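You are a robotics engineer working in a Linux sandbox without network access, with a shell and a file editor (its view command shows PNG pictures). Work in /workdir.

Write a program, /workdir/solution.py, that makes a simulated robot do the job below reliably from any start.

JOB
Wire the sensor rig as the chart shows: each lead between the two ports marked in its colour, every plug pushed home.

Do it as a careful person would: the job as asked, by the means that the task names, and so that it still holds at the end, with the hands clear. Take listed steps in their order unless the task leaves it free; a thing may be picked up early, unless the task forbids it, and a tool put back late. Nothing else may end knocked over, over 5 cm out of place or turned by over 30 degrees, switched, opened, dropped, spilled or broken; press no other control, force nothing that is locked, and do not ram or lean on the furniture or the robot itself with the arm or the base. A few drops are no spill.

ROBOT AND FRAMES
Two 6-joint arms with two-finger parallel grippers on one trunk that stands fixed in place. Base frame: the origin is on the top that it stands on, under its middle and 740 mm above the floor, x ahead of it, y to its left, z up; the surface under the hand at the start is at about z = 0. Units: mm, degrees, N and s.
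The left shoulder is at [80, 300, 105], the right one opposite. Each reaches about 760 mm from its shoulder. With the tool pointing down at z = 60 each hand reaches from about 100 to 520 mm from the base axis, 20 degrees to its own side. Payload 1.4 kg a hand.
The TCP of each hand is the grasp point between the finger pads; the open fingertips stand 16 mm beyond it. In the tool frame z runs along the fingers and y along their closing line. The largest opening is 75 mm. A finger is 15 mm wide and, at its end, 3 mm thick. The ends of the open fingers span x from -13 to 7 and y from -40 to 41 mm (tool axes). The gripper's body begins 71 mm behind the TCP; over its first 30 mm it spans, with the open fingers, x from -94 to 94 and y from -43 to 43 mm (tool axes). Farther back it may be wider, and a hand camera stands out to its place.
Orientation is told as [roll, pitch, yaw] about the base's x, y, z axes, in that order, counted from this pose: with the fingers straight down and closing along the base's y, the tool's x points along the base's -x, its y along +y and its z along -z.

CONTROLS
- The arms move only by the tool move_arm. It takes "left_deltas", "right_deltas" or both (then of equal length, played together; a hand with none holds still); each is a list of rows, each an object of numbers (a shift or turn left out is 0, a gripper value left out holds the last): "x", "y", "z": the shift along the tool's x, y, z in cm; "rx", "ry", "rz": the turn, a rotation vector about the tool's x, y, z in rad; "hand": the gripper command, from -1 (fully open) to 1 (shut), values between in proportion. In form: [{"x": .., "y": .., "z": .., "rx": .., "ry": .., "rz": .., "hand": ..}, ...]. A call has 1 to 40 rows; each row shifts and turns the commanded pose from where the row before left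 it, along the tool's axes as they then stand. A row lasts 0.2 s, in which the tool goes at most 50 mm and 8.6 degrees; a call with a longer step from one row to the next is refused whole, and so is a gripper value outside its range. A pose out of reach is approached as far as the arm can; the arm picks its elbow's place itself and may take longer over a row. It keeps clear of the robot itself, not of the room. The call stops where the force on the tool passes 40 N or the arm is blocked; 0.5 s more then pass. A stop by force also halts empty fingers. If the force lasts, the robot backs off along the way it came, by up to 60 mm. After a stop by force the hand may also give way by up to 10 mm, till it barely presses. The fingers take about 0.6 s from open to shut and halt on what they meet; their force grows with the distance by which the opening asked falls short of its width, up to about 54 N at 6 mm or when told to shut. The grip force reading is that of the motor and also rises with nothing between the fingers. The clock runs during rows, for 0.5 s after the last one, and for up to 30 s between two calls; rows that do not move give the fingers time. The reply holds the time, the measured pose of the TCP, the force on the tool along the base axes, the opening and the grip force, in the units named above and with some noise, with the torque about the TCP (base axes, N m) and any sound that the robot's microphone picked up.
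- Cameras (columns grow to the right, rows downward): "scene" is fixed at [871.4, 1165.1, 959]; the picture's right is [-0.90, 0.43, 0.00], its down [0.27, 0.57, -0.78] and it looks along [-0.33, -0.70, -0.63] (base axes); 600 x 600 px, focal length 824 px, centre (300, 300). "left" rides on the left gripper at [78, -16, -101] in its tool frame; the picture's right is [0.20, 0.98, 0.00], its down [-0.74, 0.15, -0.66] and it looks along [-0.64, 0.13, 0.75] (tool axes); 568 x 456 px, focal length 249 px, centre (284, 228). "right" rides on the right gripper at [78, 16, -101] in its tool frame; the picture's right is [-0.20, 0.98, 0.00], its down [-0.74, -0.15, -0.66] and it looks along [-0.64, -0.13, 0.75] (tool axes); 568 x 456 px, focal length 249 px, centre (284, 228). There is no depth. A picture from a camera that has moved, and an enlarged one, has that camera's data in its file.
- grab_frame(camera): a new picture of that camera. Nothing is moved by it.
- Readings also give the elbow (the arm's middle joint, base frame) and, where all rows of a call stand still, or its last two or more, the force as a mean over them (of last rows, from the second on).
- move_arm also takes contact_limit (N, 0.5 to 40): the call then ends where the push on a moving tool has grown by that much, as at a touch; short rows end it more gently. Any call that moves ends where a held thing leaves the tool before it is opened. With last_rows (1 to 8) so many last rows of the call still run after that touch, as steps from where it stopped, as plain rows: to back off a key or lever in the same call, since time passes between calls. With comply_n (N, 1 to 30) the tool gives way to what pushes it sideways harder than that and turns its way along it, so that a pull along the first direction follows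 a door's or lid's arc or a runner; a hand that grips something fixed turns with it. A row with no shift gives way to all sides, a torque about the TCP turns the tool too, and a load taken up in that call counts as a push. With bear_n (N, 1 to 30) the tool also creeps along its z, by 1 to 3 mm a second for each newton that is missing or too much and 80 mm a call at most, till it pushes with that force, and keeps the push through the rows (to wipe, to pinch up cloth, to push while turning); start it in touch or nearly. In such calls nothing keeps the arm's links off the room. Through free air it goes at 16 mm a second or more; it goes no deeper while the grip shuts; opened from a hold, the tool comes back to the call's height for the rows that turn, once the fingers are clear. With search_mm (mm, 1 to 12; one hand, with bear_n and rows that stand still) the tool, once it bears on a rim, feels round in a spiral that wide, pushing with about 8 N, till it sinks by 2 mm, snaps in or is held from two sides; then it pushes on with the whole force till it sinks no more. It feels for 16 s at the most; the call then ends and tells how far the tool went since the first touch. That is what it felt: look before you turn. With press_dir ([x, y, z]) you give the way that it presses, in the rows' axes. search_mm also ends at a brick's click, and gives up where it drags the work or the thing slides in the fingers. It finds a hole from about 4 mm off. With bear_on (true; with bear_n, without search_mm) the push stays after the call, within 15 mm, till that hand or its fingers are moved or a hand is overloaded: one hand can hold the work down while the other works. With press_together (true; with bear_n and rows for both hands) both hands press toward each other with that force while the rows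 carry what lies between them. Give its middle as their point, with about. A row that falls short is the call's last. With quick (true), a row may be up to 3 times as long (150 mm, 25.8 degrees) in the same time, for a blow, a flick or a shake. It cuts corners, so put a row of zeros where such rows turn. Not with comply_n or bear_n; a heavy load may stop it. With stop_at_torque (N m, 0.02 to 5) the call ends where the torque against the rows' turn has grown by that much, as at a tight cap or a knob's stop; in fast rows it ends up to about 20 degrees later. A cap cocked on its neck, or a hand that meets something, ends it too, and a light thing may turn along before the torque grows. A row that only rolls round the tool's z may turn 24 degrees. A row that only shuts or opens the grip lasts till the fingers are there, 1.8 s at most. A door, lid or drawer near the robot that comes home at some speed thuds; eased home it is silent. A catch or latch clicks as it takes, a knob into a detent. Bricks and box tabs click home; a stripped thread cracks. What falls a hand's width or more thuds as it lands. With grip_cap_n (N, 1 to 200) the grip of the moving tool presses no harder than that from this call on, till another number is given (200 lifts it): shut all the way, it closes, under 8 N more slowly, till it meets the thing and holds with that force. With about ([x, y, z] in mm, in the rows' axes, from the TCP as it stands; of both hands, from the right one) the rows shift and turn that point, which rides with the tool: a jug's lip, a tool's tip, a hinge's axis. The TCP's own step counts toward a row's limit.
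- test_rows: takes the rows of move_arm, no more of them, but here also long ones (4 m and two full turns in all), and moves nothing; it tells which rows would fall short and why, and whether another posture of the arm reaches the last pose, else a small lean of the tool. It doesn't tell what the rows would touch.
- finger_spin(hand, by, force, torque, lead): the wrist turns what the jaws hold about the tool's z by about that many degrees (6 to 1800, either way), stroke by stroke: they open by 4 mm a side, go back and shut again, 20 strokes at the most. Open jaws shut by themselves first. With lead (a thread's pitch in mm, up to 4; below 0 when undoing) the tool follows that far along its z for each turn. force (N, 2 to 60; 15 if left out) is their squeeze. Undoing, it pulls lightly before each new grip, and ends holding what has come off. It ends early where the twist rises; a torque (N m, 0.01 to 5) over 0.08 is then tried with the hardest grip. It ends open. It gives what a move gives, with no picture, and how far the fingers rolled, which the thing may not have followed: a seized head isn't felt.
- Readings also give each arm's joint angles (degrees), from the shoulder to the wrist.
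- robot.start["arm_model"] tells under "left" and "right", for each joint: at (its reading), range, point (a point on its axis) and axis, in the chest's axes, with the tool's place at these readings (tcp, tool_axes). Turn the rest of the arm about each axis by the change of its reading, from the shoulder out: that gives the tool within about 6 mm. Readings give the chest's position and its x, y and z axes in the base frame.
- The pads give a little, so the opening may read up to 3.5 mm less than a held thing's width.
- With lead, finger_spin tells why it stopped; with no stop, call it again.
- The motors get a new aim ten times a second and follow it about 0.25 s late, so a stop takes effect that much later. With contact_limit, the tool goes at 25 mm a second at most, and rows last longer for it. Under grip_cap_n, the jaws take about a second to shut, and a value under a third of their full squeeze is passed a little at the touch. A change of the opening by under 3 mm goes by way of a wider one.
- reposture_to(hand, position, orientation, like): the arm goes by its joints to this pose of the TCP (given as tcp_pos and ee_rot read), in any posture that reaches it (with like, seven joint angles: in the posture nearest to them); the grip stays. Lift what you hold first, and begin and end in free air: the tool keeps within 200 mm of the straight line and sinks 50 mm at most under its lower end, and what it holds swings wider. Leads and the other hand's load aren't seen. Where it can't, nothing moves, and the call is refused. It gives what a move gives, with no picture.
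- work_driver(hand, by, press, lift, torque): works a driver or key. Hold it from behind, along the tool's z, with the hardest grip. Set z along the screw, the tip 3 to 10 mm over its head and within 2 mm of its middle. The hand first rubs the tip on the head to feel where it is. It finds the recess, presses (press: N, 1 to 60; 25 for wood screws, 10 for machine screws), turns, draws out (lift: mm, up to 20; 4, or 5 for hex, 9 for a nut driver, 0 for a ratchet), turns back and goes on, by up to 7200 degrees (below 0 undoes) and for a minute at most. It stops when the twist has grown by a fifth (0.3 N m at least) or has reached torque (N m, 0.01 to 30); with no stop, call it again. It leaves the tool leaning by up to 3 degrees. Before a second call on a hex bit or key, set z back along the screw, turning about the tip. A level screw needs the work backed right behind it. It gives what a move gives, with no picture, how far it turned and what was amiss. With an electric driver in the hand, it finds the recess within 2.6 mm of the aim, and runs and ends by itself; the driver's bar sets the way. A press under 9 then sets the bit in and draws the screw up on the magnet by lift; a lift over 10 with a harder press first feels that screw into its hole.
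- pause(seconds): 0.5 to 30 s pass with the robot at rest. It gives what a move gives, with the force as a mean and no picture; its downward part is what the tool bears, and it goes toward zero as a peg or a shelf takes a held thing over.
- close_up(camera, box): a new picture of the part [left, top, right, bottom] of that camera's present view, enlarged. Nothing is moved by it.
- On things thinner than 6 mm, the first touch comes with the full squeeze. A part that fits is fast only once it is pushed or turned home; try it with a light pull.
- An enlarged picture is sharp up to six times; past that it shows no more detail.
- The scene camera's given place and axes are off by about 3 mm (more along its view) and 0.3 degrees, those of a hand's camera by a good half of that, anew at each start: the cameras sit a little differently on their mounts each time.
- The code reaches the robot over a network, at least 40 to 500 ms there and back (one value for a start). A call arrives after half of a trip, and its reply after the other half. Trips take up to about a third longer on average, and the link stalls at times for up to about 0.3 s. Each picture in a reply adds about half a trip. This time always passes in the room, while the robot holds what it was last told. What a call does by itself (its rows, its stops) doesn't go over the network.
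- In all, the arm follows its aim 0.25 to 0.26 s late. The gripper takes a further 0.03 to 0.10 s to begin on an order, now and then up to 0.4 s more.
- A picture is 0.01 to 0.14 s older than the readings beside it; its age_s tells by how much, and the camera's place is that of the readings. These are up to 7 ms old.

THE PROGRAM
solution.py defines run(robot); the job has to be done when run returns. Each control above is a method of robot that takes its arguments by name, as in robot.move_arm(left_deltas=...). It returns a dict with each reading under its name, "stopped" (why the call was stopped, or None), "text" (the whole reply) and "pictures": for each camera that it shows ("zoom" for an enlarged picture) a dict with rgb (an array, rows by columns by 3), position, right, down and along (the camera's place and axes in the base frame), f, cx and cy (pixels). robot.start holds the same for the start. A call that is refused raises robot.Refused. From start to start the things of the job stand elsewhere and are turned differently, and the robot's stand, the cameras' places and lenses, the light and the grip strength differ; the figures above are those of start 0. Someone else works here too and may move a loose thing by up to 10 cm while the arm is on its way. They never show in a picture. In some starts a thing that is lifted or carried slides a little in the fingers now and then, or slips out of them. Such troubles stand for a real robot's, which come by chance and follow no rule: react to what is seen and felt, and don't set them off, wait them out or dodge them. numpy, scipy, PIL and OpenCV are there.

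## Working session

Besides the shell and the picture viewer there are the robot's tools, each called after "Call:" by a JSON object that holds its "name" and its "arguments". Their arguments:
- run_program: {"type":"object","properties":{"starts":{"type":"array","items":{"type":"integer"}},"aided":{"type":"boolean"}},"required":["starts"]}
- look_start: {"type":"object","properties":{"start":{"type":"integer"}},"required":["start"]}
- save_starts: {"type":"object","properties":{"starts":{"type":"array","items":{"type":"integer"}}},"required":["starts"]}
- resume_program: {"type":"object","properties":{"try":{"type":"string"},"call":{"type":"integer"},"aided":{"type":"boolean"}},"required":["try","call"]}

Start 0 reads:
time_s: 0.0
left_tcp_pos: [396.8, 296.5, 122.1]
left_ee_rot: [-0.3, 1.3, 0.0]
left_contact_force: [0.2, 0.5, -1.1]
left_wrist_torque: [0.02, -0.02, -0.02]
left_opening: 75.0
left_grip_force: 0.0
left_joint angles: [0.4, 25.8, 0.0, 73.8, 81.8, 89.7, 0.3]
left_elbow: [193.0, 299.5, 343.9]
right_tcp_pos: [389.0, -220.9, 127.0]
right_ee_rot: [-0.1, 1.1, 0.4]
right_contact_force: [1.4, 1.2, 1.2]
right_wrist_torque: [0.01, 0.03, 0.04]
right_opening: 75.4
right_grip_force: 0.1
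right_joint angles: [12.0, 25.8, 0.0, 72.5, 82.7, 89.9, 11.6]
right_elbow: [190.0, -273.6, 343.3]
chest position: [-0.0, 0.1, 105.2]
chest axes: [[1.0, 0.0, 0.0], [0.0, 1.0, 0.0], [0.0, 0.0, 1.0]]
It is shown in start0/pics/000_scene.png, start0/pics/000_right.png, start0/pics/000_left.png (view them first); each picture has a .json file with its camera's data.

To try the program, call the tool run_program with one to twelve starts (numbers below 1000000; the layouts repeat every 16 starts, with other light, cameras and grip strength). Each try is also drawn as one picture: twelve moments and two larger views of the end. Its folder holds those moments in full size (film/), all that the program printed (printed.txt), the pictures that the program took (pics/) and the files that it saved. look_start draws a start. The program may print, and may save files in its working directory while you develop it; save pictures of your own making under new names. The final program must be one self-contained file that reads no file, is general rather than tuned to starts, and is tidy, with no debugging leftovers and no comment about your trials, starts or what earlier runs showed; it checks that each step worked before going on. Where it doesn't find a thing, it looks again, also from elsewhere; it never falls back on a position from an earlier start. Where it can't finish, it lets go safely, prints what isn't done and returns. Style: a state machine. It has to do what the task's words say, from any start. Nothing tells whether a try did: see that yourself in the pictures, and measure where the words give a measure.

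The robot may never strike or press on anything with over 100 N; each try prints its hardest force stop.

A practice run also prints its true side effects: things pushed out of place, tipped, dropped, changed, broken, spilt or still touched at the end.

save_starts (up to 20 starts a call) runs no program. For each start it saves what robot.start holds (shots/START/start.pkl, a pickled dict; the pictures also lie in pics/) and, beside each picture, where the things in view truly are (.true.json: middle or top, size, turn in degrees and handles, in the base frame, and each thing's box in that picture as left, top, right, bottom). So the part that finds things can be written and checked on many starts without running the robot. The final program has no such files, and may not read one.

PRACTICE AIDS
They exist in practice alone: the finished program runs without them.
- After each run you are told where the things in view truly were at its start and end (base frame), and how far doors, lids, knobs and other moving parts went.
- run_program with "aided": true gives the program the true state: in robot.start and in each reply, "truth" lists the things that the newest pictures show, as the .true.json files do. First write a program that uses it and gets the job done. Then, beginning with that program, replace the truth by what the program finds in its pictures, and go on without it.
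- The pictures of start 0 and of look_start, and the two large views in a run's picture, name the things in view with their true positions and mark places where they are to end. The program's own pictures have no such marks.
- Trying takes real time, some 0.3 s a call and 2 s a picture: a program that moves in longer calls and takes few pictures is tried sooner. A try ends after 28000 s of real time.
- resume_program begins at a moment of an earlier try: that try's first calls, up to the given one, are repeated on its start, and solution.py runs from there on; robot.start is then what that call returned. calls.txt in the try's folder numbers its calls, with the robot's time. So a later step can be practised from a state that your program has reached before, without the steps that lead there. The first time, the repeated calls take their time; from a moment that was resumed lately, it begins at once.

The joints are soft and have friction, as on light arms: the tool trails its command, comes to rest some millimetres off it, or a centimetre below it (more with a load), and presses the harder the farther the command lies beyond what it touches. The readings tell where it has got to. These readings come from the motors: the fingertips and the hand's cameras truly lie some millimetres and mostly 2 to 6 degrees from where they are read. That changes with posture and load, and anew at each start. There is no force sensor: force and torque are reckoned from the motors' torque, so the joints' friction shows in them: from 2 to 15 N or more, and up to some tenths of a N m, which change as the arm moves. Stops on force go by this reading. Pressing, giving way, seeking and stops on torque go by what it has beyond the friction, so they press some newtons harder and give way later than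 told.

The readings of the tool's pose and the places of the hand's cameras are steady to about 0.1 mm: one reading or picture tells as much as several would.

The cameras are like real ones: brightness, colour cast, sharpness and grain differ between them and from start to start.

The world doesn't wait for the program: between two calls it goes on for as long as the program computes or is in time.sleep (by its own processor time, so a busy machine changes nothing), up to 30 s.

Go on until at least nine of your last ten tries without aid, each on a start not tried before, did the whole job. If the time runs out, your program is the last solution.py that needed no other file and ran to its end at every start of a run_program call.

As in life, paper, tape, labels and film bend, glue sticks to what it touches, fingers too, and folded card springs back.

```bash
cd /workdir; ls -laR . | head -50; cat start0/pics/*.json; nproc; free -g; python3 -c "import cv2, numpy, scipy; print(cv2.__version__, numpy.__version__, scipy.__version__)"
```

```text
.:
total 16
drwxr-xr-x  4 agent agent 4096 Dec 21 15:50 .
drwxr-xr-x 22 root  root  4096 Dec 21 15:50 ..
drwxr-xr-x  2 agent agent 4096 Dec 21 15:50 pics
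drwxr-xr-x  3 agent agent 4096 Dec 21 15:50 start0

./pics:
total 8
drwxr-xr-x 2 agent agent 4096 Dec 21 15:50 .
drwxr-xr-x 4 agent agent 4096 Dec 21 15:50 ..

./start0:
total 12
drwxr-xr-x 3 agent agent 4096 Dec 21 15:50 .
drwxr-xr-x 4 agent agent 4096 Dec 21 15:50 ..
drwxr-xr-x 2 agent agent 4096 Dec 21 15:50 pics

./start0/pics:
total 1276
drwxr-xr-x 2 agent agent   4096 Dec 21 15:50 .
drwxr-xr-x 3 agent agent   4096 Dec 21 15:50 ..
-rw-r--r-- 1 agent agent    196 Jan  1  1970 000_left.json
-rw-r--r-- 1 agent agent 396608 Jan  1  1970 000_left.png
-rw-r--r-- 1 agent agent    195 Jan  1  1970 000_right.json
-rw-r--r-- 1 agent agent 275421 Jan  1  1970 000_right.png
-rw-r--r-- 1 agent agent    193 Jan  1  1970 000_scene.json
-rw-r--r-- 1 agent agent 609128 Jan  1  1970 000_scene.png
{"position": [320.9, 281.9, 225.0], "right": [-0.2018, 0.9794, -0.0016], "down": [0.7535, 0.1562, 0.6387], "along": [0.6257, 0.1277, -0.7695], "f": 248.9, "cx": 284.0, "cy": 228.0, "age_s": 0.018}{"position": [313.7, -205.1, 228.9], "right": [0.1962, 0.9806, -0.0064], "down": [0.7518, -0.1463, 0.643], "along": [0.6295, -0.131, -0.7659], "f": 248.9, "cx": 284.0, "cy": 228.0, "age_s": 0.04}{"position": [871.4, 1165.1, 959.0], "right": [-0.9032, 0.4291, 0.0], "down": [0.2703, 0.569, -0.7766], "along": [-0.3333, -0.7015, -0.63], "f": 824.2, "cx": 300.0, "cy": 300.0, "age_s": 0.108}2
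               total        used        free      shared  buff/cache   available
Mem:               3           0           3           0           0           3
Swap:              0           0           0
4.12.0 2.3.5 1.16.1
```

View /workdir/start0/pics/000_scene.png

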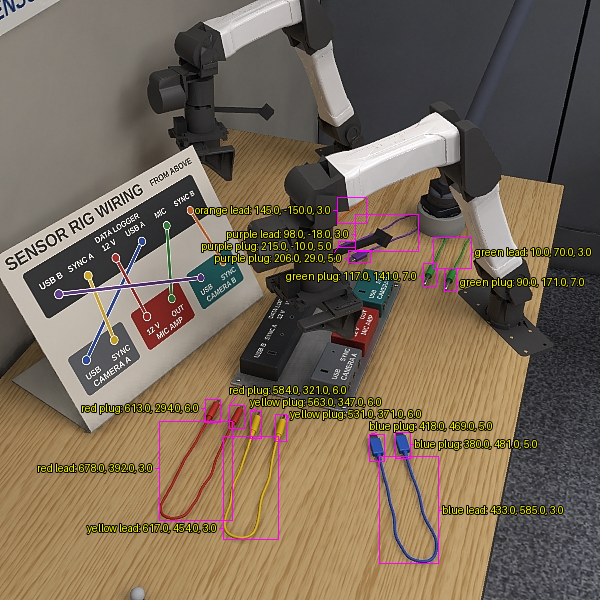

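View /workdir/start0/pics/000_right.png

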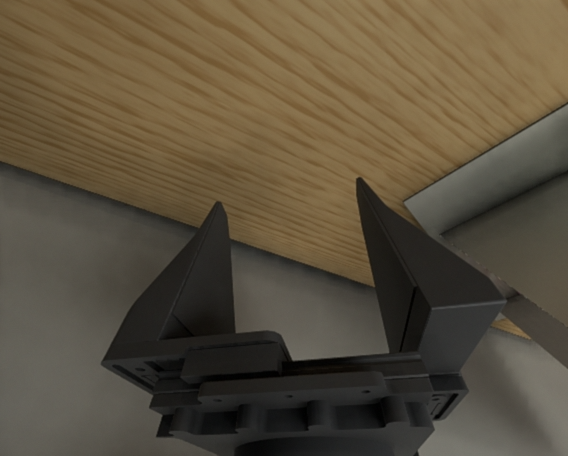

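View /workdir/start0/pics/000_left.png

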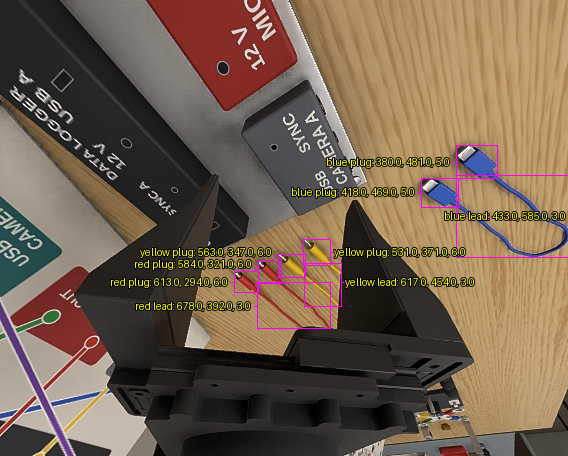

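Call:
{"name": "save_starts", "arguments": {"starts": [0,1,2,3,4,5,6,7,8,9,10,11,12,13,14,15]}}

```text
shots/0: start.pkl, pics/000_scene.true.json, pics/000_right.true.json, pics/000_left.true.json
shots/1: start.pkl, pics/000_scene.true.json, pics/000_right.true.json, pics/000_left.true.json
shots/2: start.pkl, pics/000_scene.true.json, pics/000_right.true.json, pics/000_left.true.json
shots/3: start.pkl, pics/000_scene.true.json, pics/000_right.true.json, pics/000_left.true.json
shots/4: start.pkl, pics/000_scene.true.json, pics/000_right.true.json, pics/000_left.true.json
shots/5: start.pkl, pics/000_scene.true.json, pics/000_right.true.json, pics/000_left.true.json
shots/6: start.pkl, pics/000_scene.true.json, pics/000_right.true.json, pics/000_left.true.json
shots/7: start.pkl, pics/000_scene.true.json, pics/000_right.true.json, pics/000_left.true.json
shots/8: start.pkl, pics/000_scene.true.json, pics/000_right.true.json, pics/000_left.true.json
shots/9: start.pkl, pics/000_scene.true.json, pics/000_right.true.json, pics/000_left.true.json
shots/10: start.pkl, pics/000_scene.true.json, pics/000_right.true.json, pics/000_left.true.json
shots/11: start.pkl, pics/000_scene.true.json, pics/000_right.true.json, pics/000_left.true.json
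shots/12: start.pkl, pics/000_scene.true.json, pics/000_right.true.json, pics/000_left.true.json
shots/13: start.pkl, pics/000_scene.true.json, pics/000_right.true.json, pics/000_left.true.json
shots/14: start.pkl, pics/000_scene.true.json, pics/000_right.true.json, pics/000_left.true.json
shots/15: start.pkl, pics/000_scene.true.json, pics/000_right.true.json, pics/000_left.true.json
```

```bash
cd /workdir; ls -R shots/0; cat shots/0/pics/000_scene.true.json; echo; python3 -c "
import pickle,pprint
s=pickle.load(open('shots/0/start.pkl','rb'))
for k,v in s.items():
    if k=='pictures':
        for c,p in v.items(): print(c,{a:(b if a!='rgb' else b.shape) for a,b in p.items()})
    else: print(k, pprint.pformat(v,width=200))
"
```

```text
shots/0:
pics
start.pkl

shots/0/pics:
000_left.json
000_left.png
000_left.true.json
000_right.json
000_right.png
000_right.true.json
000_scene.json
000_scene.png
000_scene.true.json
{"time_s": 0.0, "things": [{"name": "blue lead", "centre": [433.0, 585.0, 3.0], "corners": [[386.0, 502.0, 5.0], [425.0, 490.0, 5.0], [471.0, 651.0, 2.0], [439.0, 663.0, 2.0]], "top_z": 5.0, "box": [379, 456, 438, 563]}, {"name": "blue plug", "centre": [380.0, 481.0, 5.0], "size": [17.0, 10.0, 49.0], "yaw": -18.0, "tilt": 90, "foot_top_z": [0.0, 10.0], "box": [395, 432, 410, 458]}, {"name": "blue plug", "centre": [418.0, 469.0, 5.0], "size": [17.0, 10.0, 49.0], "yaw": -18.0, "tilt": 90, "foot_top_z": [0.0, 10.0], "box": [369, 434, 384, 461]}, {"name": "yellow lead", "centre": [617.0, 454.0, 3.0], "corners": [[546.0, 391.0, 5.0], [578.0, 367.0, 5.0], [675.0, 508.0, 2.0], [652.0, 529.0, 2.0]], "top_z": 6.0, "box": [223, 436, 278, 539]}, {"name": "yellow plug", "centre": [531.0, 371.0, 6.0], "size": [11.0, 11.0, 54.0], "yaw": -37.0, "tilt": 90, "foot_top_z":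 [0.0, 11.0], "box": [275, 414, 286, 441]}, {"name": "yellow plug", "centre": [563.0, 347.0, 6.0], "size": [11.0, 11.0, 54.0], "yaw": -37.0, "tilt": 90, "foot_top_z": [0.0, 11.0], "box": [250, 411, 261, 438]}, {"name": "red lead", "centre": [678.0, 392.0, 3.0], "corners": [[599.0, 338.0, 6.0], [628.0, 310.0, 6.0], [745.0, 439.0, 2.0], [721.0, 459.0, 2.0]], "top_z": 6.0, "box": [159, 421, 232, 520]}, {"name": "red plug", "centre": [584.0, 321.0, 6.0], "size": [12.0, 12.0, 50.0], "yaw": -43.0, "tilt": 90, "foot_top_z": [0.0, 12.0], "box": [229, 405, 244, 428]}, {"name": "red plug", "centre": [613.0, 294.0, 6.0], "size": [12.0, 12.0, 50.0], "yaw": -43.0, "tilt": 90, "foot_top_z": [0.0, 12.0], "box": [205, 399, 220, 422]}, {"name": "green lead", "centre": [10.0, 70.0, 3.0], "corners": [[-37.0, 5.0, 2.0], [92.0, 119.0, 7.0], [65.0, 148.0, 7.0], [-55.0, 28.0, 2.0]], "top_z": 8.0, "box": [433, 237, 471, 268]}, {"name": "green plug", "centre": [90.0, 171.0, 7.0], "size": [14.0, 14.0, 70.0], "yaw": -47.0, "tilt": 90, "foot_top_z": [0.0, 14.0], "box": [444, 268, 456, 291]}, {"name": "green plug", "centre": [117.0, 141.0, 7.0], "size": [14.0, 14.0, 70.0], "yaw": -47.0, "tilt": 90, "foot_top_z": [0.0, 14.0], "box": [423, 263, 436, 286]}, {"name": "purple lead", "centre": [98.0, -18.0, 3.0], "corners": [[24.0, -52.0, 2.0], [193.0, -16.0, 5.0], [184.0, 23.0, 5.0], [17.0, -27.0, 2.0]], "top_z": 5.0, "box": [355, 214, 418, 251]}, {"name": "purple plug", "centre": [206.0, 29.0, 5.0], "size": [17.0, 10.0, 49.0], "yaw": -76.0, "tilt": 90, "foot_top_z": [0.0, 10.0], "box": [348, 250, 370, 262]}, {"name": "purple plug", "centre": [215.0, -10.0, 5.0], "size": [17.0, 10.0, 49.0], "yaw": -76.0, "tilt": 90, "foot_top_z": [0.0, 10.0], "box": [338, 241, 355, 247]}, {"name": "orange lead", "centre":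 [145.0, -150.0, 3.0], "corners": [[86.0, -206.0, 2.0], [234.0, -117.0, 5.0], [212.0, -83.0, 5.0], [71.0, -184.0, 2.0]], "top_z": 6.0, "box": [337, 197, 366, 223]}]}
stopped None
text ('time_s: 0.0\n'
 'left_tcp_pos: [396.8, 296.5, 122.1]\n'
 'left_ee_rot: [-0.3, 1.3, 0.0]\n'
 'left_contact_force: [0.2, 0.5, -1.1]\n'
 'left_wrist_torque: [0.02, -0.02, -0.02]\n'
 'left_opening: 75.0\n'
 'left_grip_force: 0.0\n'
 'left_joint angles: [0.4, 25.8, 0.0, 73.8, 81.8, 89.7, 0.3]\n'
 'left_elbow: [193.0, 299.5, 343.9]\n'
 'right_tcp_pos: [389.0, -220.9, 127.0]\n'
 'right_ee_rot: [-0.1, 1.1, 0.4]\n'
 'right_contact_force: [1.4, 1.2, 1.2]\n'
 'right_wrist_torque: [0.01, 0.03, 0.04]\n'
 'right_opening: 75.4\n'
 'right_grip_force: 0.1\n'
 'right_joint angles: [12.0, 25.8, 0.0, 72.5, 82.7, 89.9, 11.6]\n'
 'right_elbow: [190.0, -273.6, 343.3]\n'
 'chest position: [-0.0, 0.1, 105.2]\n'
 'chest axes: [[1.0, 0.0, 0.0], [0.0, 1.0, 0.0], [0.0, 0.0, 1.0]]')
time_s 0.0
left_tcp_pos [396.8, 296.5, 122.1]
left_ee_rot [-0.3, 1.3, 0.0]
left_contact_force [0.2, 0.5, -1.1]
left_wrist_torque [0.02, -0.02, -0.02]
left_opening 75.0
left_grip_force 0.0
left_joint angles [0.4, 25.8, 0.0, 73.8, 81.8, 89.7, 0.3]
left_elbow [193.0, 299.5, 343.9]
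right_tcp_pos [389.0, -220.9, 127.0]
right_ee_rot [-0.1, 1.1, 0.4]
right_contact_force [1.4, 1.2, 1.2]
right_wrist_torque [0.01, 0.03, 0.04]
right_opening 75.4
right_grip_force 0.1
right_joint angles [12.0, 25.8, 0.0, 72.5, 82.7, 89.9, 11.6]
right_elbow [190.0, -273.6, 343.3]
chest position [-0.0, 0.1, 105.2]
chest axes [[1.0, 0.0, 0.0], [0.0, 1.0, 0.0], [0.0, 0.0, 1.0]]
scene {'position': array([ 871.4, 1165.1,  959. ]), 'right': array([-0.9032,  0.4291,  0.    ]), 'down': array([ 0.2703,  0.569 , -0.7766]), 'along': array([-0.3333, -0.7015, -0.63  ]), 'f': 824.2, 'cx': 300.0, 'cy': 300.0, 'age_s': 0.108, 'rgb': (600, 600, 3)}
right {'position': array([ 313.7, -205.1,  228.9]), 'right': array([ 0.1962,  0.9806, -0.0064]), 'down': array([ 0.7518, -0.1463,  0.643 ]), 'along': array([ 0.6295, -0.131 , -0.7659]), 'f': 248.9, 'cx': 284.0, 'cy': 228.0, 'age_s': 0.04, 'rgb': (456, 568, 3)}
left {'position': array([320.9, 281.9, 225. ]), 'right': array([-0.2018,  0.9794, -0.0016]), 'down': array([0.7535, 0.1562, 0.6387]), 'along': array([ 0.6257,  0.1277, -0.7695]), 'f': 248.9, 'cx': 284.0, 'cy': 228.0, 'age_s': 0.018, 'rgb': (456, 568, 3)}
arm_model {'left': {'at': [0.38, 25.78, 0.0, 73.75, 81.8, 89.69, 0.34],
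          'axis': [[0.0, 0.0, -1.0], [0.0067, 1.0, 0.0], [0.0, 0.0, 0.0], [0.0067, 1.0, 0.0], [0.0067, 1.0, 0.0], [0.9997, -0.0067, -0.0234], [0.0234, 0.0053, 0.9997]],
          'point': [[60.0, 300.0, -40.9], [80.0, 299.8, 0.0], [80.0, 299.8, 0.0], [194.8, 299.1, 237.8], [446.4, 297.4, 256.3], [484.1, 297.2, 181.4], [443.8, 297.3, 147.1]],
          'range': [[-148.0, 173.0], [-88.0, 118.0], [0.0, 0.0], [2.0, 175.0], [-88.0, 88.0], [2.0, 178.0], [-118.0, 118.0]],
          'slides': [False, False, False, False, False, False, False],
          'tcp': [396.8, 296.6, 17.1],
          'tool_axes': [[-0.9997, 0.0008, 0.0234], [0.0006, 1.0, -0.0053], [-0.0234, -0.0053, -0.9997]]},
 'right': {'at': [11.98, 25.83, 0.0, 72.54, 82.73, 89.85, 11.56],
           'axis': [[0.0, 0.0, 1.0], [-0.2076, 0.9782, 0.0], [0.0, 0.0, 0.0], [-0.2076, 0.9782, 0.0], [-0.2076, 0.9782, 0.0], [-0.978, -0.2076, 0.0193], [-0.0194, -0.0015, -0.9998]],
           'point': [[60.0, -300.0, -40.9], [79.6, -295.8, 0.0], [79.6, -295.8, 0.0], [192.1, -271.9, 237.7], [437.7, -219.8, 261.3], [475.0, -211.9, 186.6], [435.7, -220.2, 152.1]],
           'range': [[-148.0, 173.0], [-88.0, 118.0], [0.0, 0.0], [2.0, 175.0], [-88.0, 88.0], [2.0, 178.0], [-118.0, 118.0]],
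           'slides': [False, False, False, False, False, False, False],
           'tcp': [389.1, -220.7, 21.9],
           'tool_axes': [[-0.9998, -0.0073, 0.0194], [-0.0073, 1.0, -0.0013], [-0.0194, -0.0015, -0.9998]]}}
```

```bash
cd /workdir; mkdir -p v; python3 -c "
import cv2,numpy as np
for g in range(4):
    ims=[cv2.imread(f'shots/{i}/pics/000_scene.png') for i in range(4*g,4*g+4)]
    cv2.imwrite(f'v/scenes{g}.png',np.vstack([np.hstack(ims[:2]),np.hstack(ims[2:])]))
"
```

```text
(no output)
```

View /workdir/v/scenes0.png

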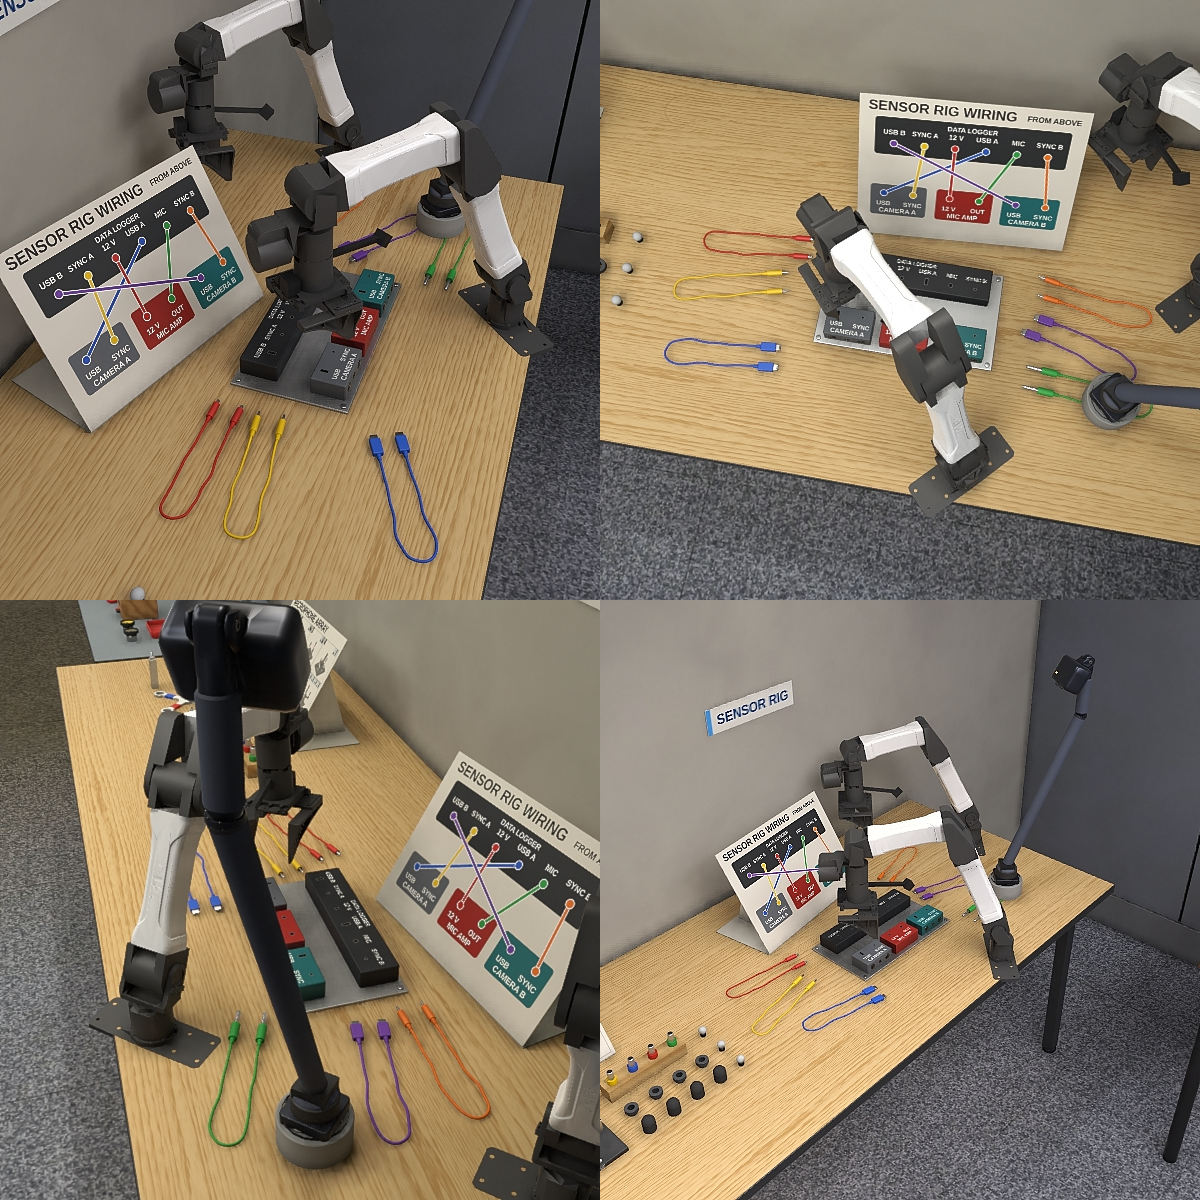

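View /workdir/v/scenes1.png

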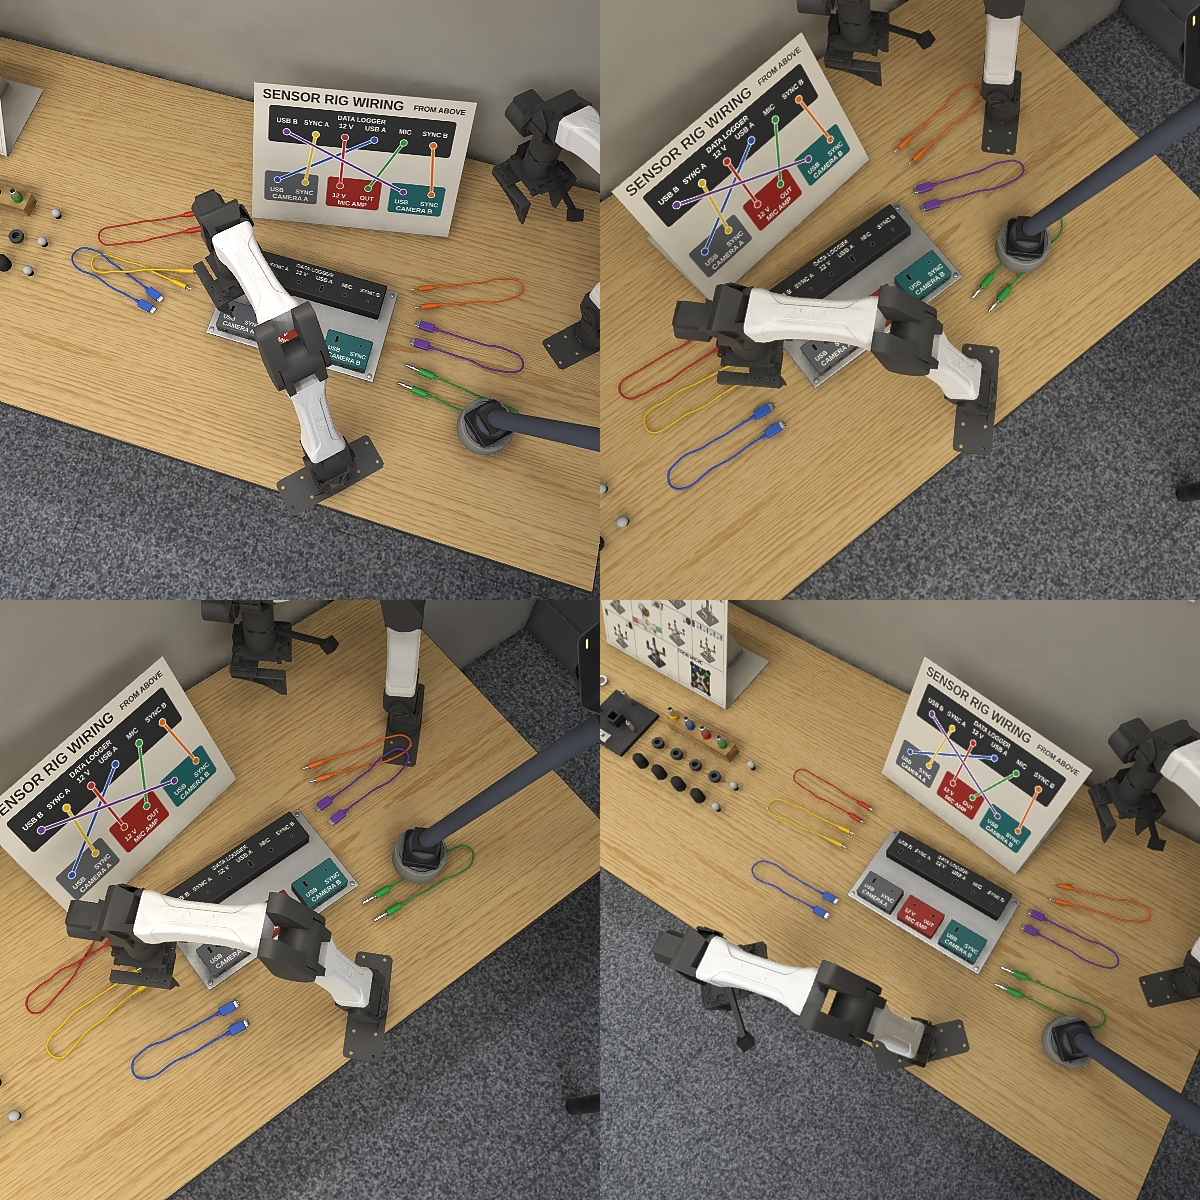

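View /workdir/v/scenes2.png

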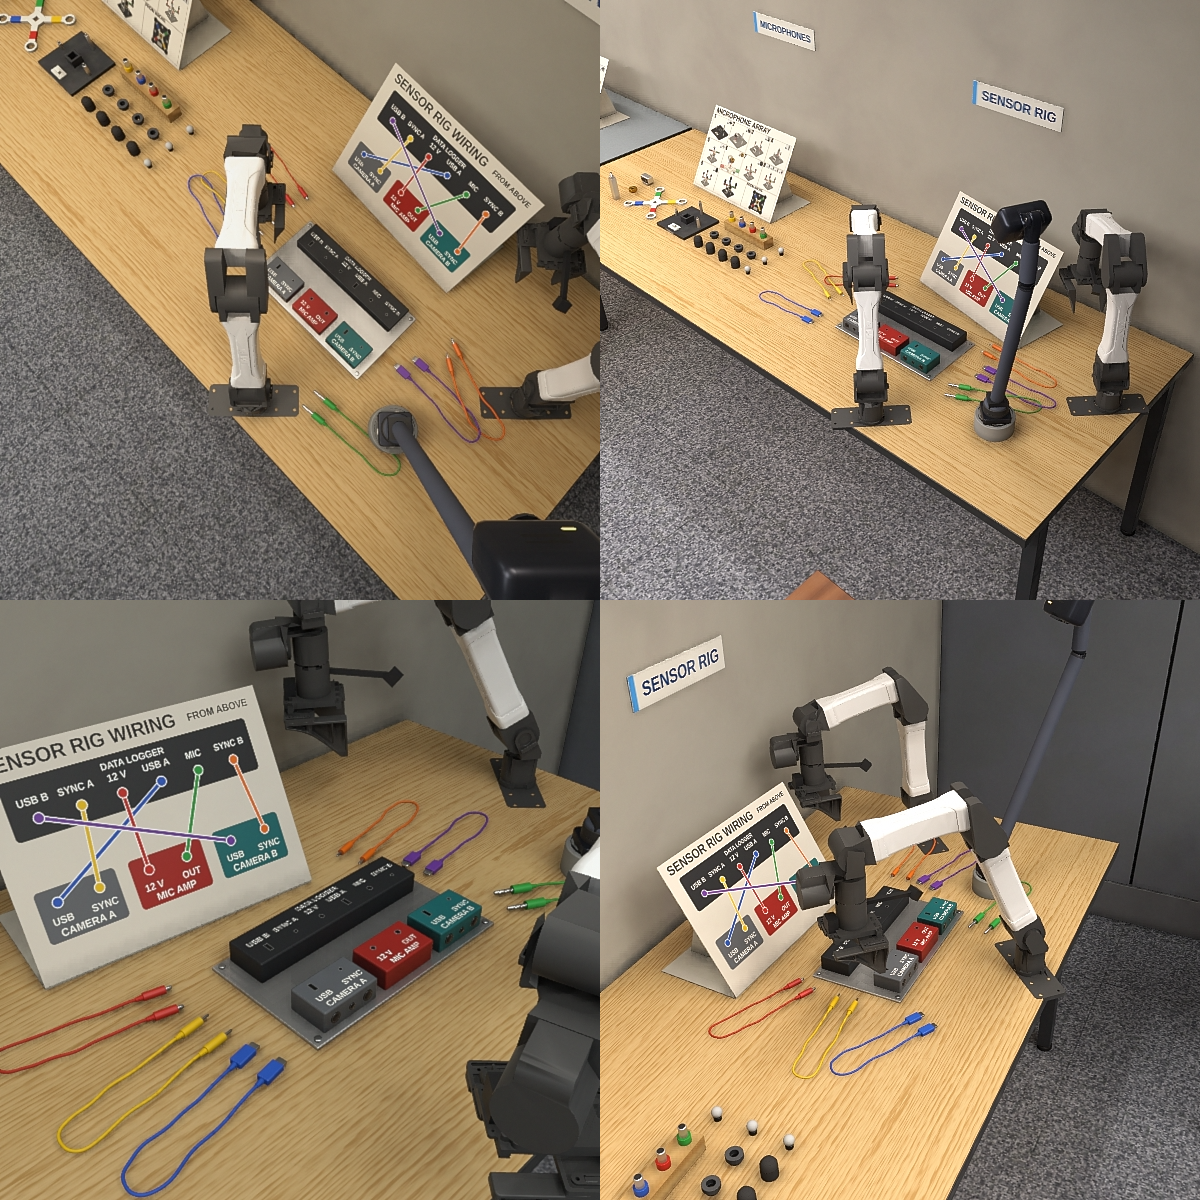

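View /workdir/v/scenes3.png

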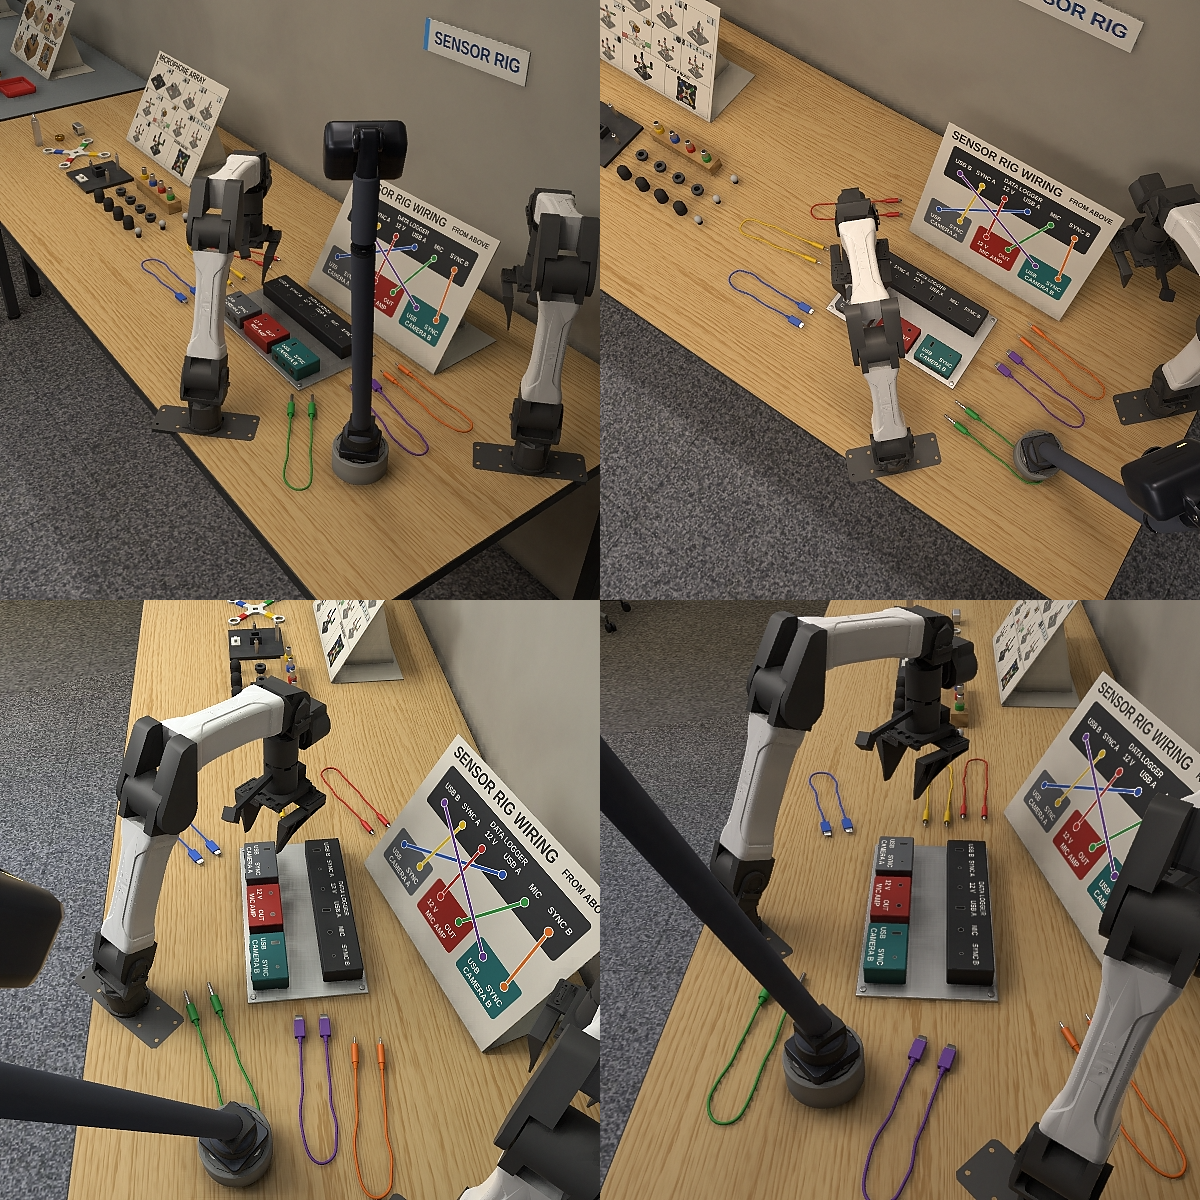

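```bash
cd /workdir; python3 -c "
import json,pickle,numpy as np
for i in range(16):
    s=pickle.load(open(f'shots/{i}/start.pkl','rb'))
    print('---',i,s['left_tcp_pos'],s['left_ee_rot'],s['right_tcp_pos'],s['right_ee_rot'],s['scene']['position'],s['scene']['f'], s['left']['f'],s['left']['rgb'].shape,s['scene']['rgb'].shape)
    seen={}
    for c in ['scene','left','right']:
        for t in json.load(open(f'shots/{i}/pics/000_{c}.true.json'))['things']:
            seen[(t['name'],tuple(t['centre']))]=t
    print('  '+'; '.join(f\"{k[0].split()[0]} {k[1][0]:.0f},{k[1][1]:.0f},{k[1][2]:.0f} y{t.get('yaw')} t{t.get('tilt')}\" for k,t in sorted(seen.items()) if 'plug' in k[0]))
    print('  ',[(k,t.get('size'),t.get('yaw')) for k,t in seen.items() if 'plug' not in k[0] and 'lead' not in k[0]])
"
```

```text
Traceback (most recent call last):
  File "<string>", line 5, in <module>
    print('---',i,s['left_tcp_pos'],s['left_ee_rot'],s['right_tcp_pos'],s['right_ee_rot'],s['scene']['position'],s['scene']['f'], s['left']['f'],s['left']['rgb'].shape,s['scene']['rgb'].shape)
                                                                                          ~^^^^^^^^^
KeyError: 'scene'
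```

Call:
{"name": "look_start", "arguments": {"start": 10}}

```text
time_s: 0.0
left_tcp_pos: [206.6, 620.0, 110.0]
left_ee_rot: [0.6, 0.2, 0.2]
left_contact_force: [0.2, -0.6, -0.7]
left_wrist_torque: [0.01, 0.01, -0.03]
left_opening: 74.5
left_grip_force: 0.0
left_joint angles: [-59.0, 22.0, 0.0, 81.7, 75.9, 90.5, -58.8]
left_elbow: [119.6, 405.7, 349.7]
right_tcp_pos: [387.8, -220.2, 119.7]
right_ee_rot: [-0.1, 1.7, -0.1]
right_contact_force: [-0.1, -0.7, -0.2]
right_wrist_torque: [0.03, -0.02, -0.03]
right_opening: 75.2
right_grip_force: 0.1
right_joint angles: [12.0, 26.0, 0.0, 74.1, 81.6, 89.7, 12.0]
right_elbow: [192.0, -271.3, 341.9]
chest position: [-0.0, -0.2, 105.0]
chest axes: [[1.0, 0.0, 0.0], [0.0, 1.0, 0.0], [0.0, 0.0, 1.0]]
pictures: runs/002_start10/pics/000_scene.png, runs/002_start10/pics/000_right.png, runs/002_start10/pics/000_left.png
```

```bash
cd /workdir; python3 -c "
import json,pickle,numpy as np
for i in range(16):
    s=pickle.load(open(f'shots/{i}/start.pkl','rb'))
    P=s['pictures'] if 'pictures' in s else s
    print('---',i,s['left_tcp_pos'],s['left_ee_rot'],s['right_tcp_pos'],P['scene']['position'],P['scene']['f'], P['left']['f'],P['left']['rgb'].shape,P['scene']['rgb'].shape)
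    seen={}
    for c in ['scene','left','right']:
        for t in json.load(open(f'shots/{i}/pics/000_{c}.true.json'))['things']:
            seen[(t['name'],tuple(t['centre']))]=t
    print('  '+'; '.join(f\"{k[0].split()[0]} {k[1][0]:.0f},{k[1][1]:.0f},{k[1][2]:.0f} y{t.get('yaw'):.0f}\" for k,t in sorted(seen.items()) if 'plug' in k[0]))
    print('  ',[(k,t.get('size'),t.get('yaw')) for k,t in seen.items() if 'plug' not in k[0] and 'lead' not in k[0]][:3])
"
```

```text
--- 0 [396.8, 296.5, 122.1] [-0.3, 1.3, 0.0] [389.0, -220.9, 127.0] [ 871.4 1165.1  959. ] 824.2 248.9 (456, 568, 3) (600, 600, 3)
  blue 380,481,5 y-18; blue 418,469,5 y-18; green 90,171,7 y-47; green 117,141,7 y-47; purple 206,29,5 y-76; purple 215,-10,5 y-76; red 584,321,6 y-43; red 613,294,6 y-43; yellow 531,371,6 y-37; yellow 563,347,6 y-37
   []
--- 1 [398.9, 297.5, 123.3] [-0.1, 0.9, 0.1] [306.7, -297.1, 125.4] [ -27.8  505.7 1392.4] 747.2 248.9 (456, 568, 3) (600, 600, 3)
  blue 433,490,5 y-39; blue 464,465,5 y-39; green 93,91,7 y-50; green 119,60,7 y-50; purple 186,32,5 y-57; purple 195,-8,5 y-55; red 590,310,6 y-40; red 620,284,6 y-40; yellow 554,392,6 y-32; yellow 588,371,6 y-32
   []
--- 2 [396.6, 296.4, 135.1] [-0.4, 1.6, -0.2] [309.8, -297.3, 180.8] [-623.2 -316.8  858.1] 824.2 248.9 (456, 568, 3) (600, 600, 3)
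  blue 351,429,5 y-45; blue 379,401,5 y-45; green 119,195,7 y-67; green 135,158,7 y-67; purple 197,32,5 y-56; purple 219,-1,5 y-56; red 610,316,6 y-29; red 644,296,6 y-29; yellow 525,354,6 y-36; yellow 557,330,6 y-36
   []
--- 3 [395.0, 297.2, 114.3] [-0.2, 1.9, 0.0] [388.0, -220.3, 120.9] [ 436.5 2004.4 1388.1] 824.2 248.9 (456, 568, 3) (600, 600, 3)
  blue 397,461,5 y-59; blue 417,427,5 y-59; green 118,101,7 y-43; orange 330,-74,6 y-28; orange 365,-92,6 y-28; purple 232,21,5 y-62; purple 251,-15,5 y-62; red 595,317,6 y-53; red 619,285,6 y-53; yellow 564,399,6 y-33; yellow 597,378,6 y-33
   []
--- 4 [397.4, 296.5, 115.7] [-0.3, 1.3, -0.1] [306.0, -297.2, 122.9] [ -92.5  445.1 1390.5] 728.8 248.9 (456, 568, 3) (600, 600, 3)
  blue 534,474,5 y-58; blue 551,449,5 y-66; green 127,78,7 y-52; green 152,46,7 y-52; purple 199,16,5 y-46; purple 227,-13,5 y-46; red 644,312,6 y-15; red 683,302,6 y-16; yellow 543,390,6 y126; yellow 564,365,6 y149
   []
--- 5 [395.8, 297.2, 118.7] [-0.2, 1.6, 0.0] [305.9, -297.1, 125.6] [ 166.7  573.7 1370.3] 764.6 248.9 (456, 568, 3) (600, 600, 3)
  blue 416,402,5 y-51; blue 442,371,5 y-51; green 33,108,7 y-34; green 66,85,7 y-34; orange 220,-173,6 y-37; purple 181,-70,5 y-64; purple 198,-106,5 y-64; red 531,257,6 y-51; yellow 473,312,6 y-53; yellow 497,280,6 y-53
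   []
--- 6 [396.3, 296.9, 119.0] [-0.2, 1.4, 0.0] [306.6, -298.7, 125.4] [ 148.   565.8 1363.2] 749.5 248.9 (456, 568, 3) (600, 600, 3)
  blue 290,378,5 y-53; blue 314,346,5 y-53; green 44,117,7 y-50; green 70,86,7 y-50; purple 166,-65,5 y-40; purple 196,-91,5 y-44; red 546,247,6 y135; red 575,231,6 y162; yellow 470,324,6 y-44; yellow 503,310,6 y-46
   []
--- 7 [210.6, 619.1, 111.2] [0.7, 0.1, 0.1] [388.1, -220.6, 119.0] [  43.6  347.3 1071.2] 486.2 248.9 (456, 568, 3) (600, 600, 3)
  blue 398,458,5 y-43; blue 427,431,5 y-43; green 129,85,7 y-37; green 162,62,7 y-37; purple 248,-1,5 y-41; purple 278,-28,5 y-41; red 615,331,6 y-46; red 642,302,6 y-46; yellow 558,387,6 y-40; yellow 588,362,6 y-40
   []
--- 8 [398.6, 296.7, 116.8] [-0.3, 1.0, 0.0] [305.4, -298.8, 128.9] [ -20.2  199.8 1086.4] 484.0 248.9 (456, 568, 3) (600, 600, 3)
  blue 431,391,5 y-60; blue 451,357,5 y-59; green 28,166,7 y-39; green 60,141,7 y-39; purple 124,-34,5 y-45; purple 141,-76,5 y-42; red 549,229,6 y-57; red 570,195,6 y-57; yellow 473,310,6 y-43; yellow 498,280,6 y-42
   []
--- 9 [394.6, 296.9, 119.1] [-0.2, 2.0, 0.0] [307.7, -297.2, 125.4] [-1429.8   330.3  1464. ] 824.2 248.9 (456, 568, 3) (600, 600, 3)
  blue 461,469,5 y-41; blue 491,443,5 y-41; green 108,77,7 y-19; green 145,63,7 y-20; purple 175,1,5 y-41; purple 205,-25,5 y-41; red 613,218,6 y-10; red 651,217,6 y-4; yellow 575,409,6 y-70; yellow 592,374,6 y-63
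   []
--- 10 [206.6, 620.0, 110.0] [0.6, 0.2, 0.2] [387.8, -220.2, 119.7] [ 424.2 1025.2  678.9] 783.3 248.9 (456, 568, 3) (600, 600, 3)
  blue 478,426,5 y-35; blue 510,403,5 y-35; green 121,99,7 y-72; green 133,61,7 y-72; purple 247,0,5 y-36; purple 279,-24,5 y-36; red 611,334,6 y-59; red 632,300,6 y-59; yellow 544,381,6 y-39; yellow 575,356,6 y-39
   []
--- 11 [396.1, 297.0, 118.6] [-0.2, 1.6, 0.0] [306.2, -297.4, 125.2] [ 784.9 1482.9 1073.6] 824.2 248.9 (456, 568, 3) (600, 600, 3)
  blue 336,410,5 y-73; blue 347,371,5 y-73; green 72,148,7 y-54; green 96,115,7 y-54; purple 124,-54,5 y-61; purple 143,-89,5 y-61; red 522,228,6 y-69; red 537,191,6 y-69; yellow 445,299,6 y-40; yellow 476,273,6 y-40
   []
--- 12 [397.1, 297.1, 118.6] [-0.2, 1.3, 0.1] [307.1, -297.7, 125.0] [-1062.3   -75.2  1079.6] 824.2 248.9 (456, 568, 3) (600, 600, 3)
  blue 455,467,5 y-43; blue 484,439,5 y-43; green 127,147,7 y-82; green 132,107,7 y-82; orange 248,-33,6 y-44; purple 218,-7,5 y-54; red 627,307,6 y-24; red 663,292,6 y-21; yellow 538,375,5 y-45; yellow 568,351,5 y-42
   []
--- 13 [398.6, 297.6, 110.1] [0.0, 0.9, 0.1] [306.3, -299.0, 126.6] [-140.3  318.7 1390.6] 638.7 248.9 (456, 568, 3) (600, 600, 3)
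  blue 408,464,5 y-43; blue 437,436,5 y-43; green 99,151,7 y-51; green 124,120,7 y-50; purple 197,19,5 y-54; purple 220,-14,5 y-54; red 638,186,6 y-8; red 677,180,6 y-8; yellow 556,402,6 y-36; yellow 588,379,6 y-35
   []
--- 14 [398.5, 297.4, 117.9] [-0.1, 0.9, 0.1] [306.8, -297.1, 125.2] [-140.3 -224.3  874.1] 604.3 248.9 (456, 568, 3) (600, 600, 3)
  blue 353,441,5 y-14; blue 391,431,5 y-14; green 112,206,7 y-27; green 148,187,7 y-27; purple 195,47,5 y-48; purple 222,17,5 y-48; red 632,226,6 y-22; red 669,211,6 y-22; yellow 552,387,6 y-40; yellow 583,361,6 y-40
   []
--- 15 [397.3, 296.9, 126.8] [-0.1, 1.4, 0.0] [389.3, -220.0, 126.4] [-250.4 -420.7  728.1] 665.8 248.9 (456, 568, 3) (600, 600, 3)
  blue 318,417,5 y-28; blue 353,399,5 y-28; green 26,165,7 y-56; green 48,131,7 y-56; purple 108,-55,5 y-63; purple 126,-90,5 y-63; red 544,283,6 y-48; red 571,254,6 y-48; yellow 477,317,6 y-48; yellow 504,287,6 y-48
   []
```

View /workdir/runs/002_start10/pics/000_scene.png

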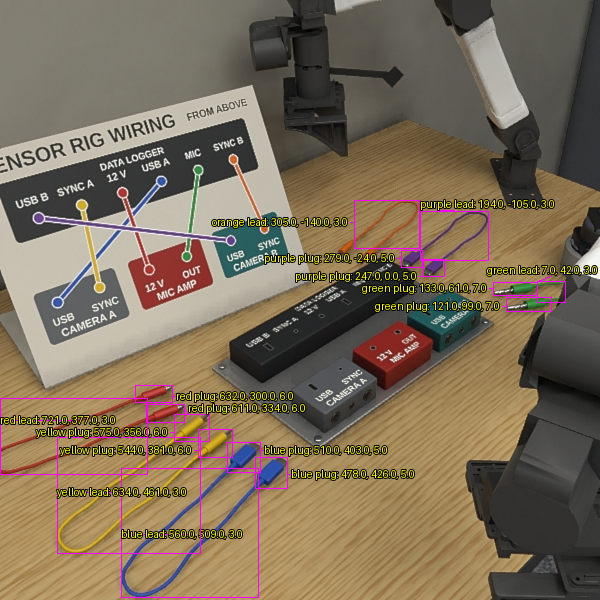

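```bash
cd /workdir; cat > kin.py <<'EOF'
import numpy as np
from scipy.spatial.transform import Rotation as Rot
R0 = np.diag([-1.0, 1.0, -1.0])
def rv(v): return Rot.from_rotvec(np.asarray(v, float)).as_matrix()
def logr(R): return Rot.from_matrix(R).as_rotvec()
def rpy_to_R(rpy): return Rot.from_euler('xyz', rpy, degrees=True).as_matrix() @ R0
def R_to_rpy(R): return Rot.from_matrix(R @ R0).as_euler('xyz', degrees=True)
def axrot(a, t):
    c, s = np.cos(t), np.sin(t); x, y, z = a; C = 1 - c
    return np.array([[c+x*x*C, x*y*C-z*s, x*z*C+y*s],[y*x*C+z*s, c+y*y*C, y*z*C-x*s],[z*x*C-y*s, z*y*C+x*s, c+z*z*C]])
IDX = [0, 1, 3, 4, 5, 6]
class Kin:
    def __init__(s, m, chest=(0, 0, 105.0)):
        s.at = np.array(m['at'])[IDX]
        a = np.array(m['axis'])[IDX]; s.axis = a / np.linalg.norm(a, axis=1)[:, None]
        s.point = np.array(m['point'])[IDX] + chest
        s.range = np.array(m['range'])[IDX]
        s.tcp = np.array(m['tcp']) + chest
        U, _, V = np.linalg.svd(np.array(m['tool_axes']).T); s.R = U @ V
    def fk(s, q, full=False):
        R = np.eye(3); t = np.zeros(3); ax = []; pt = []
        for i in range(6):
            ax.append(R @ s.axis[i]); pt.append(R @ s.point[i] + t)
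            Ri = axrot(s.axis[i], np.radians(q[i] - s.at[i]))
            t = t + R @ (s.point[i] - Ri @ s.point[i]); R = R @ Ri
        p = R @ s.tcp + t; R = R @ s.R
        return (p, R, np.array(ax), np.array(pt)) if full else (p, R)
    def ik(s, p, R, q0, margin=0.0, iters=60):
        q = np.array(q0, float)
        for _ in range(iters):
            pp, RR, ax, pt = s.fk(q, True)
            e = np.r_[p - pp, 150 * logr(R @ RR.T)]
            if np.linalg.norm(e) < 0.05: break
            J = np.vstack([np.cross(ax, pp - pt).T, 150 * ax.T])
            dq = J.T @ np.linalg.solve(J @ J.T + 25 * np.eye(6), e)
            dq *= min(1, 0.4 / max(1e-9, np.abs(dq).max()))
            q = np.clip(q + np.degrees(dq), s.range[:, 0] + margin, s.range[:, 1] - margin)
        return q, np.linalg.norm(e)
EOF
cat > solution.py <<'EOF'
import numpy as np, pickle, os, sys, time
print(os.getcwd(), os.listdir('.'), __file__)
try:
    import kin
    print('import ok')
except Exception as e:
    print('import failed', e)
try:
    print(os.listdir('/workdir'))
except Exception as e:
    print('ls failed', e)
def run(robot):
    print(robot.start.keys())
    print([a for a in dir(robot) if not a.startswith('_')])
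    def show(r): print(r['time_s'], r['left_tcp_pos'], r['left_ee_rot'], r['left_contact_force'], r['left_joint angles'], r['stopped'], list(r['pictures']))
    r = robot.move_arm(left_deltas=[{'z':-2}]*3); print(r['text']); show(r); print(r.keys())
    r = robot.pause(seconds=1); show(r)
    for k in range(3):
        r = robot.move_arm(left_deltas=[{'z':0}]); show(r)
    for k in range(8):
        r = robot.move_arm(left_deltas=[{'x':0.1}]); show(r)
    for k in range(8):
        r = robot.move_arm(left_deltas=[{'x':-0.1}]); show(r)
    for k in range(8):
        r = robot.move_arm(left_deltas=[{'y':0.1}]); show(r)
    for k in range(8):
        r = robot.move_arm(left_deltas=[{'y':-0.1}]); show(r)
    print(robot.test_rows(left_deltas=[{'ry':0.5}])['text'])
    for box in ([200,260,350,410],[290,320,390,420],[350,420,450,520],[195,370,295,470],[220,150,400,330]):
        r = robot.close_up(camera='scene', box=box); print(r['text'], {k:(v if k!='rgb' else v.shape) for k,v in r['pictures']['zoom'].items()})
    r=robot.grab_frame(camera='left'); print(r['text'])
EOF
```

```text
(no output)
```

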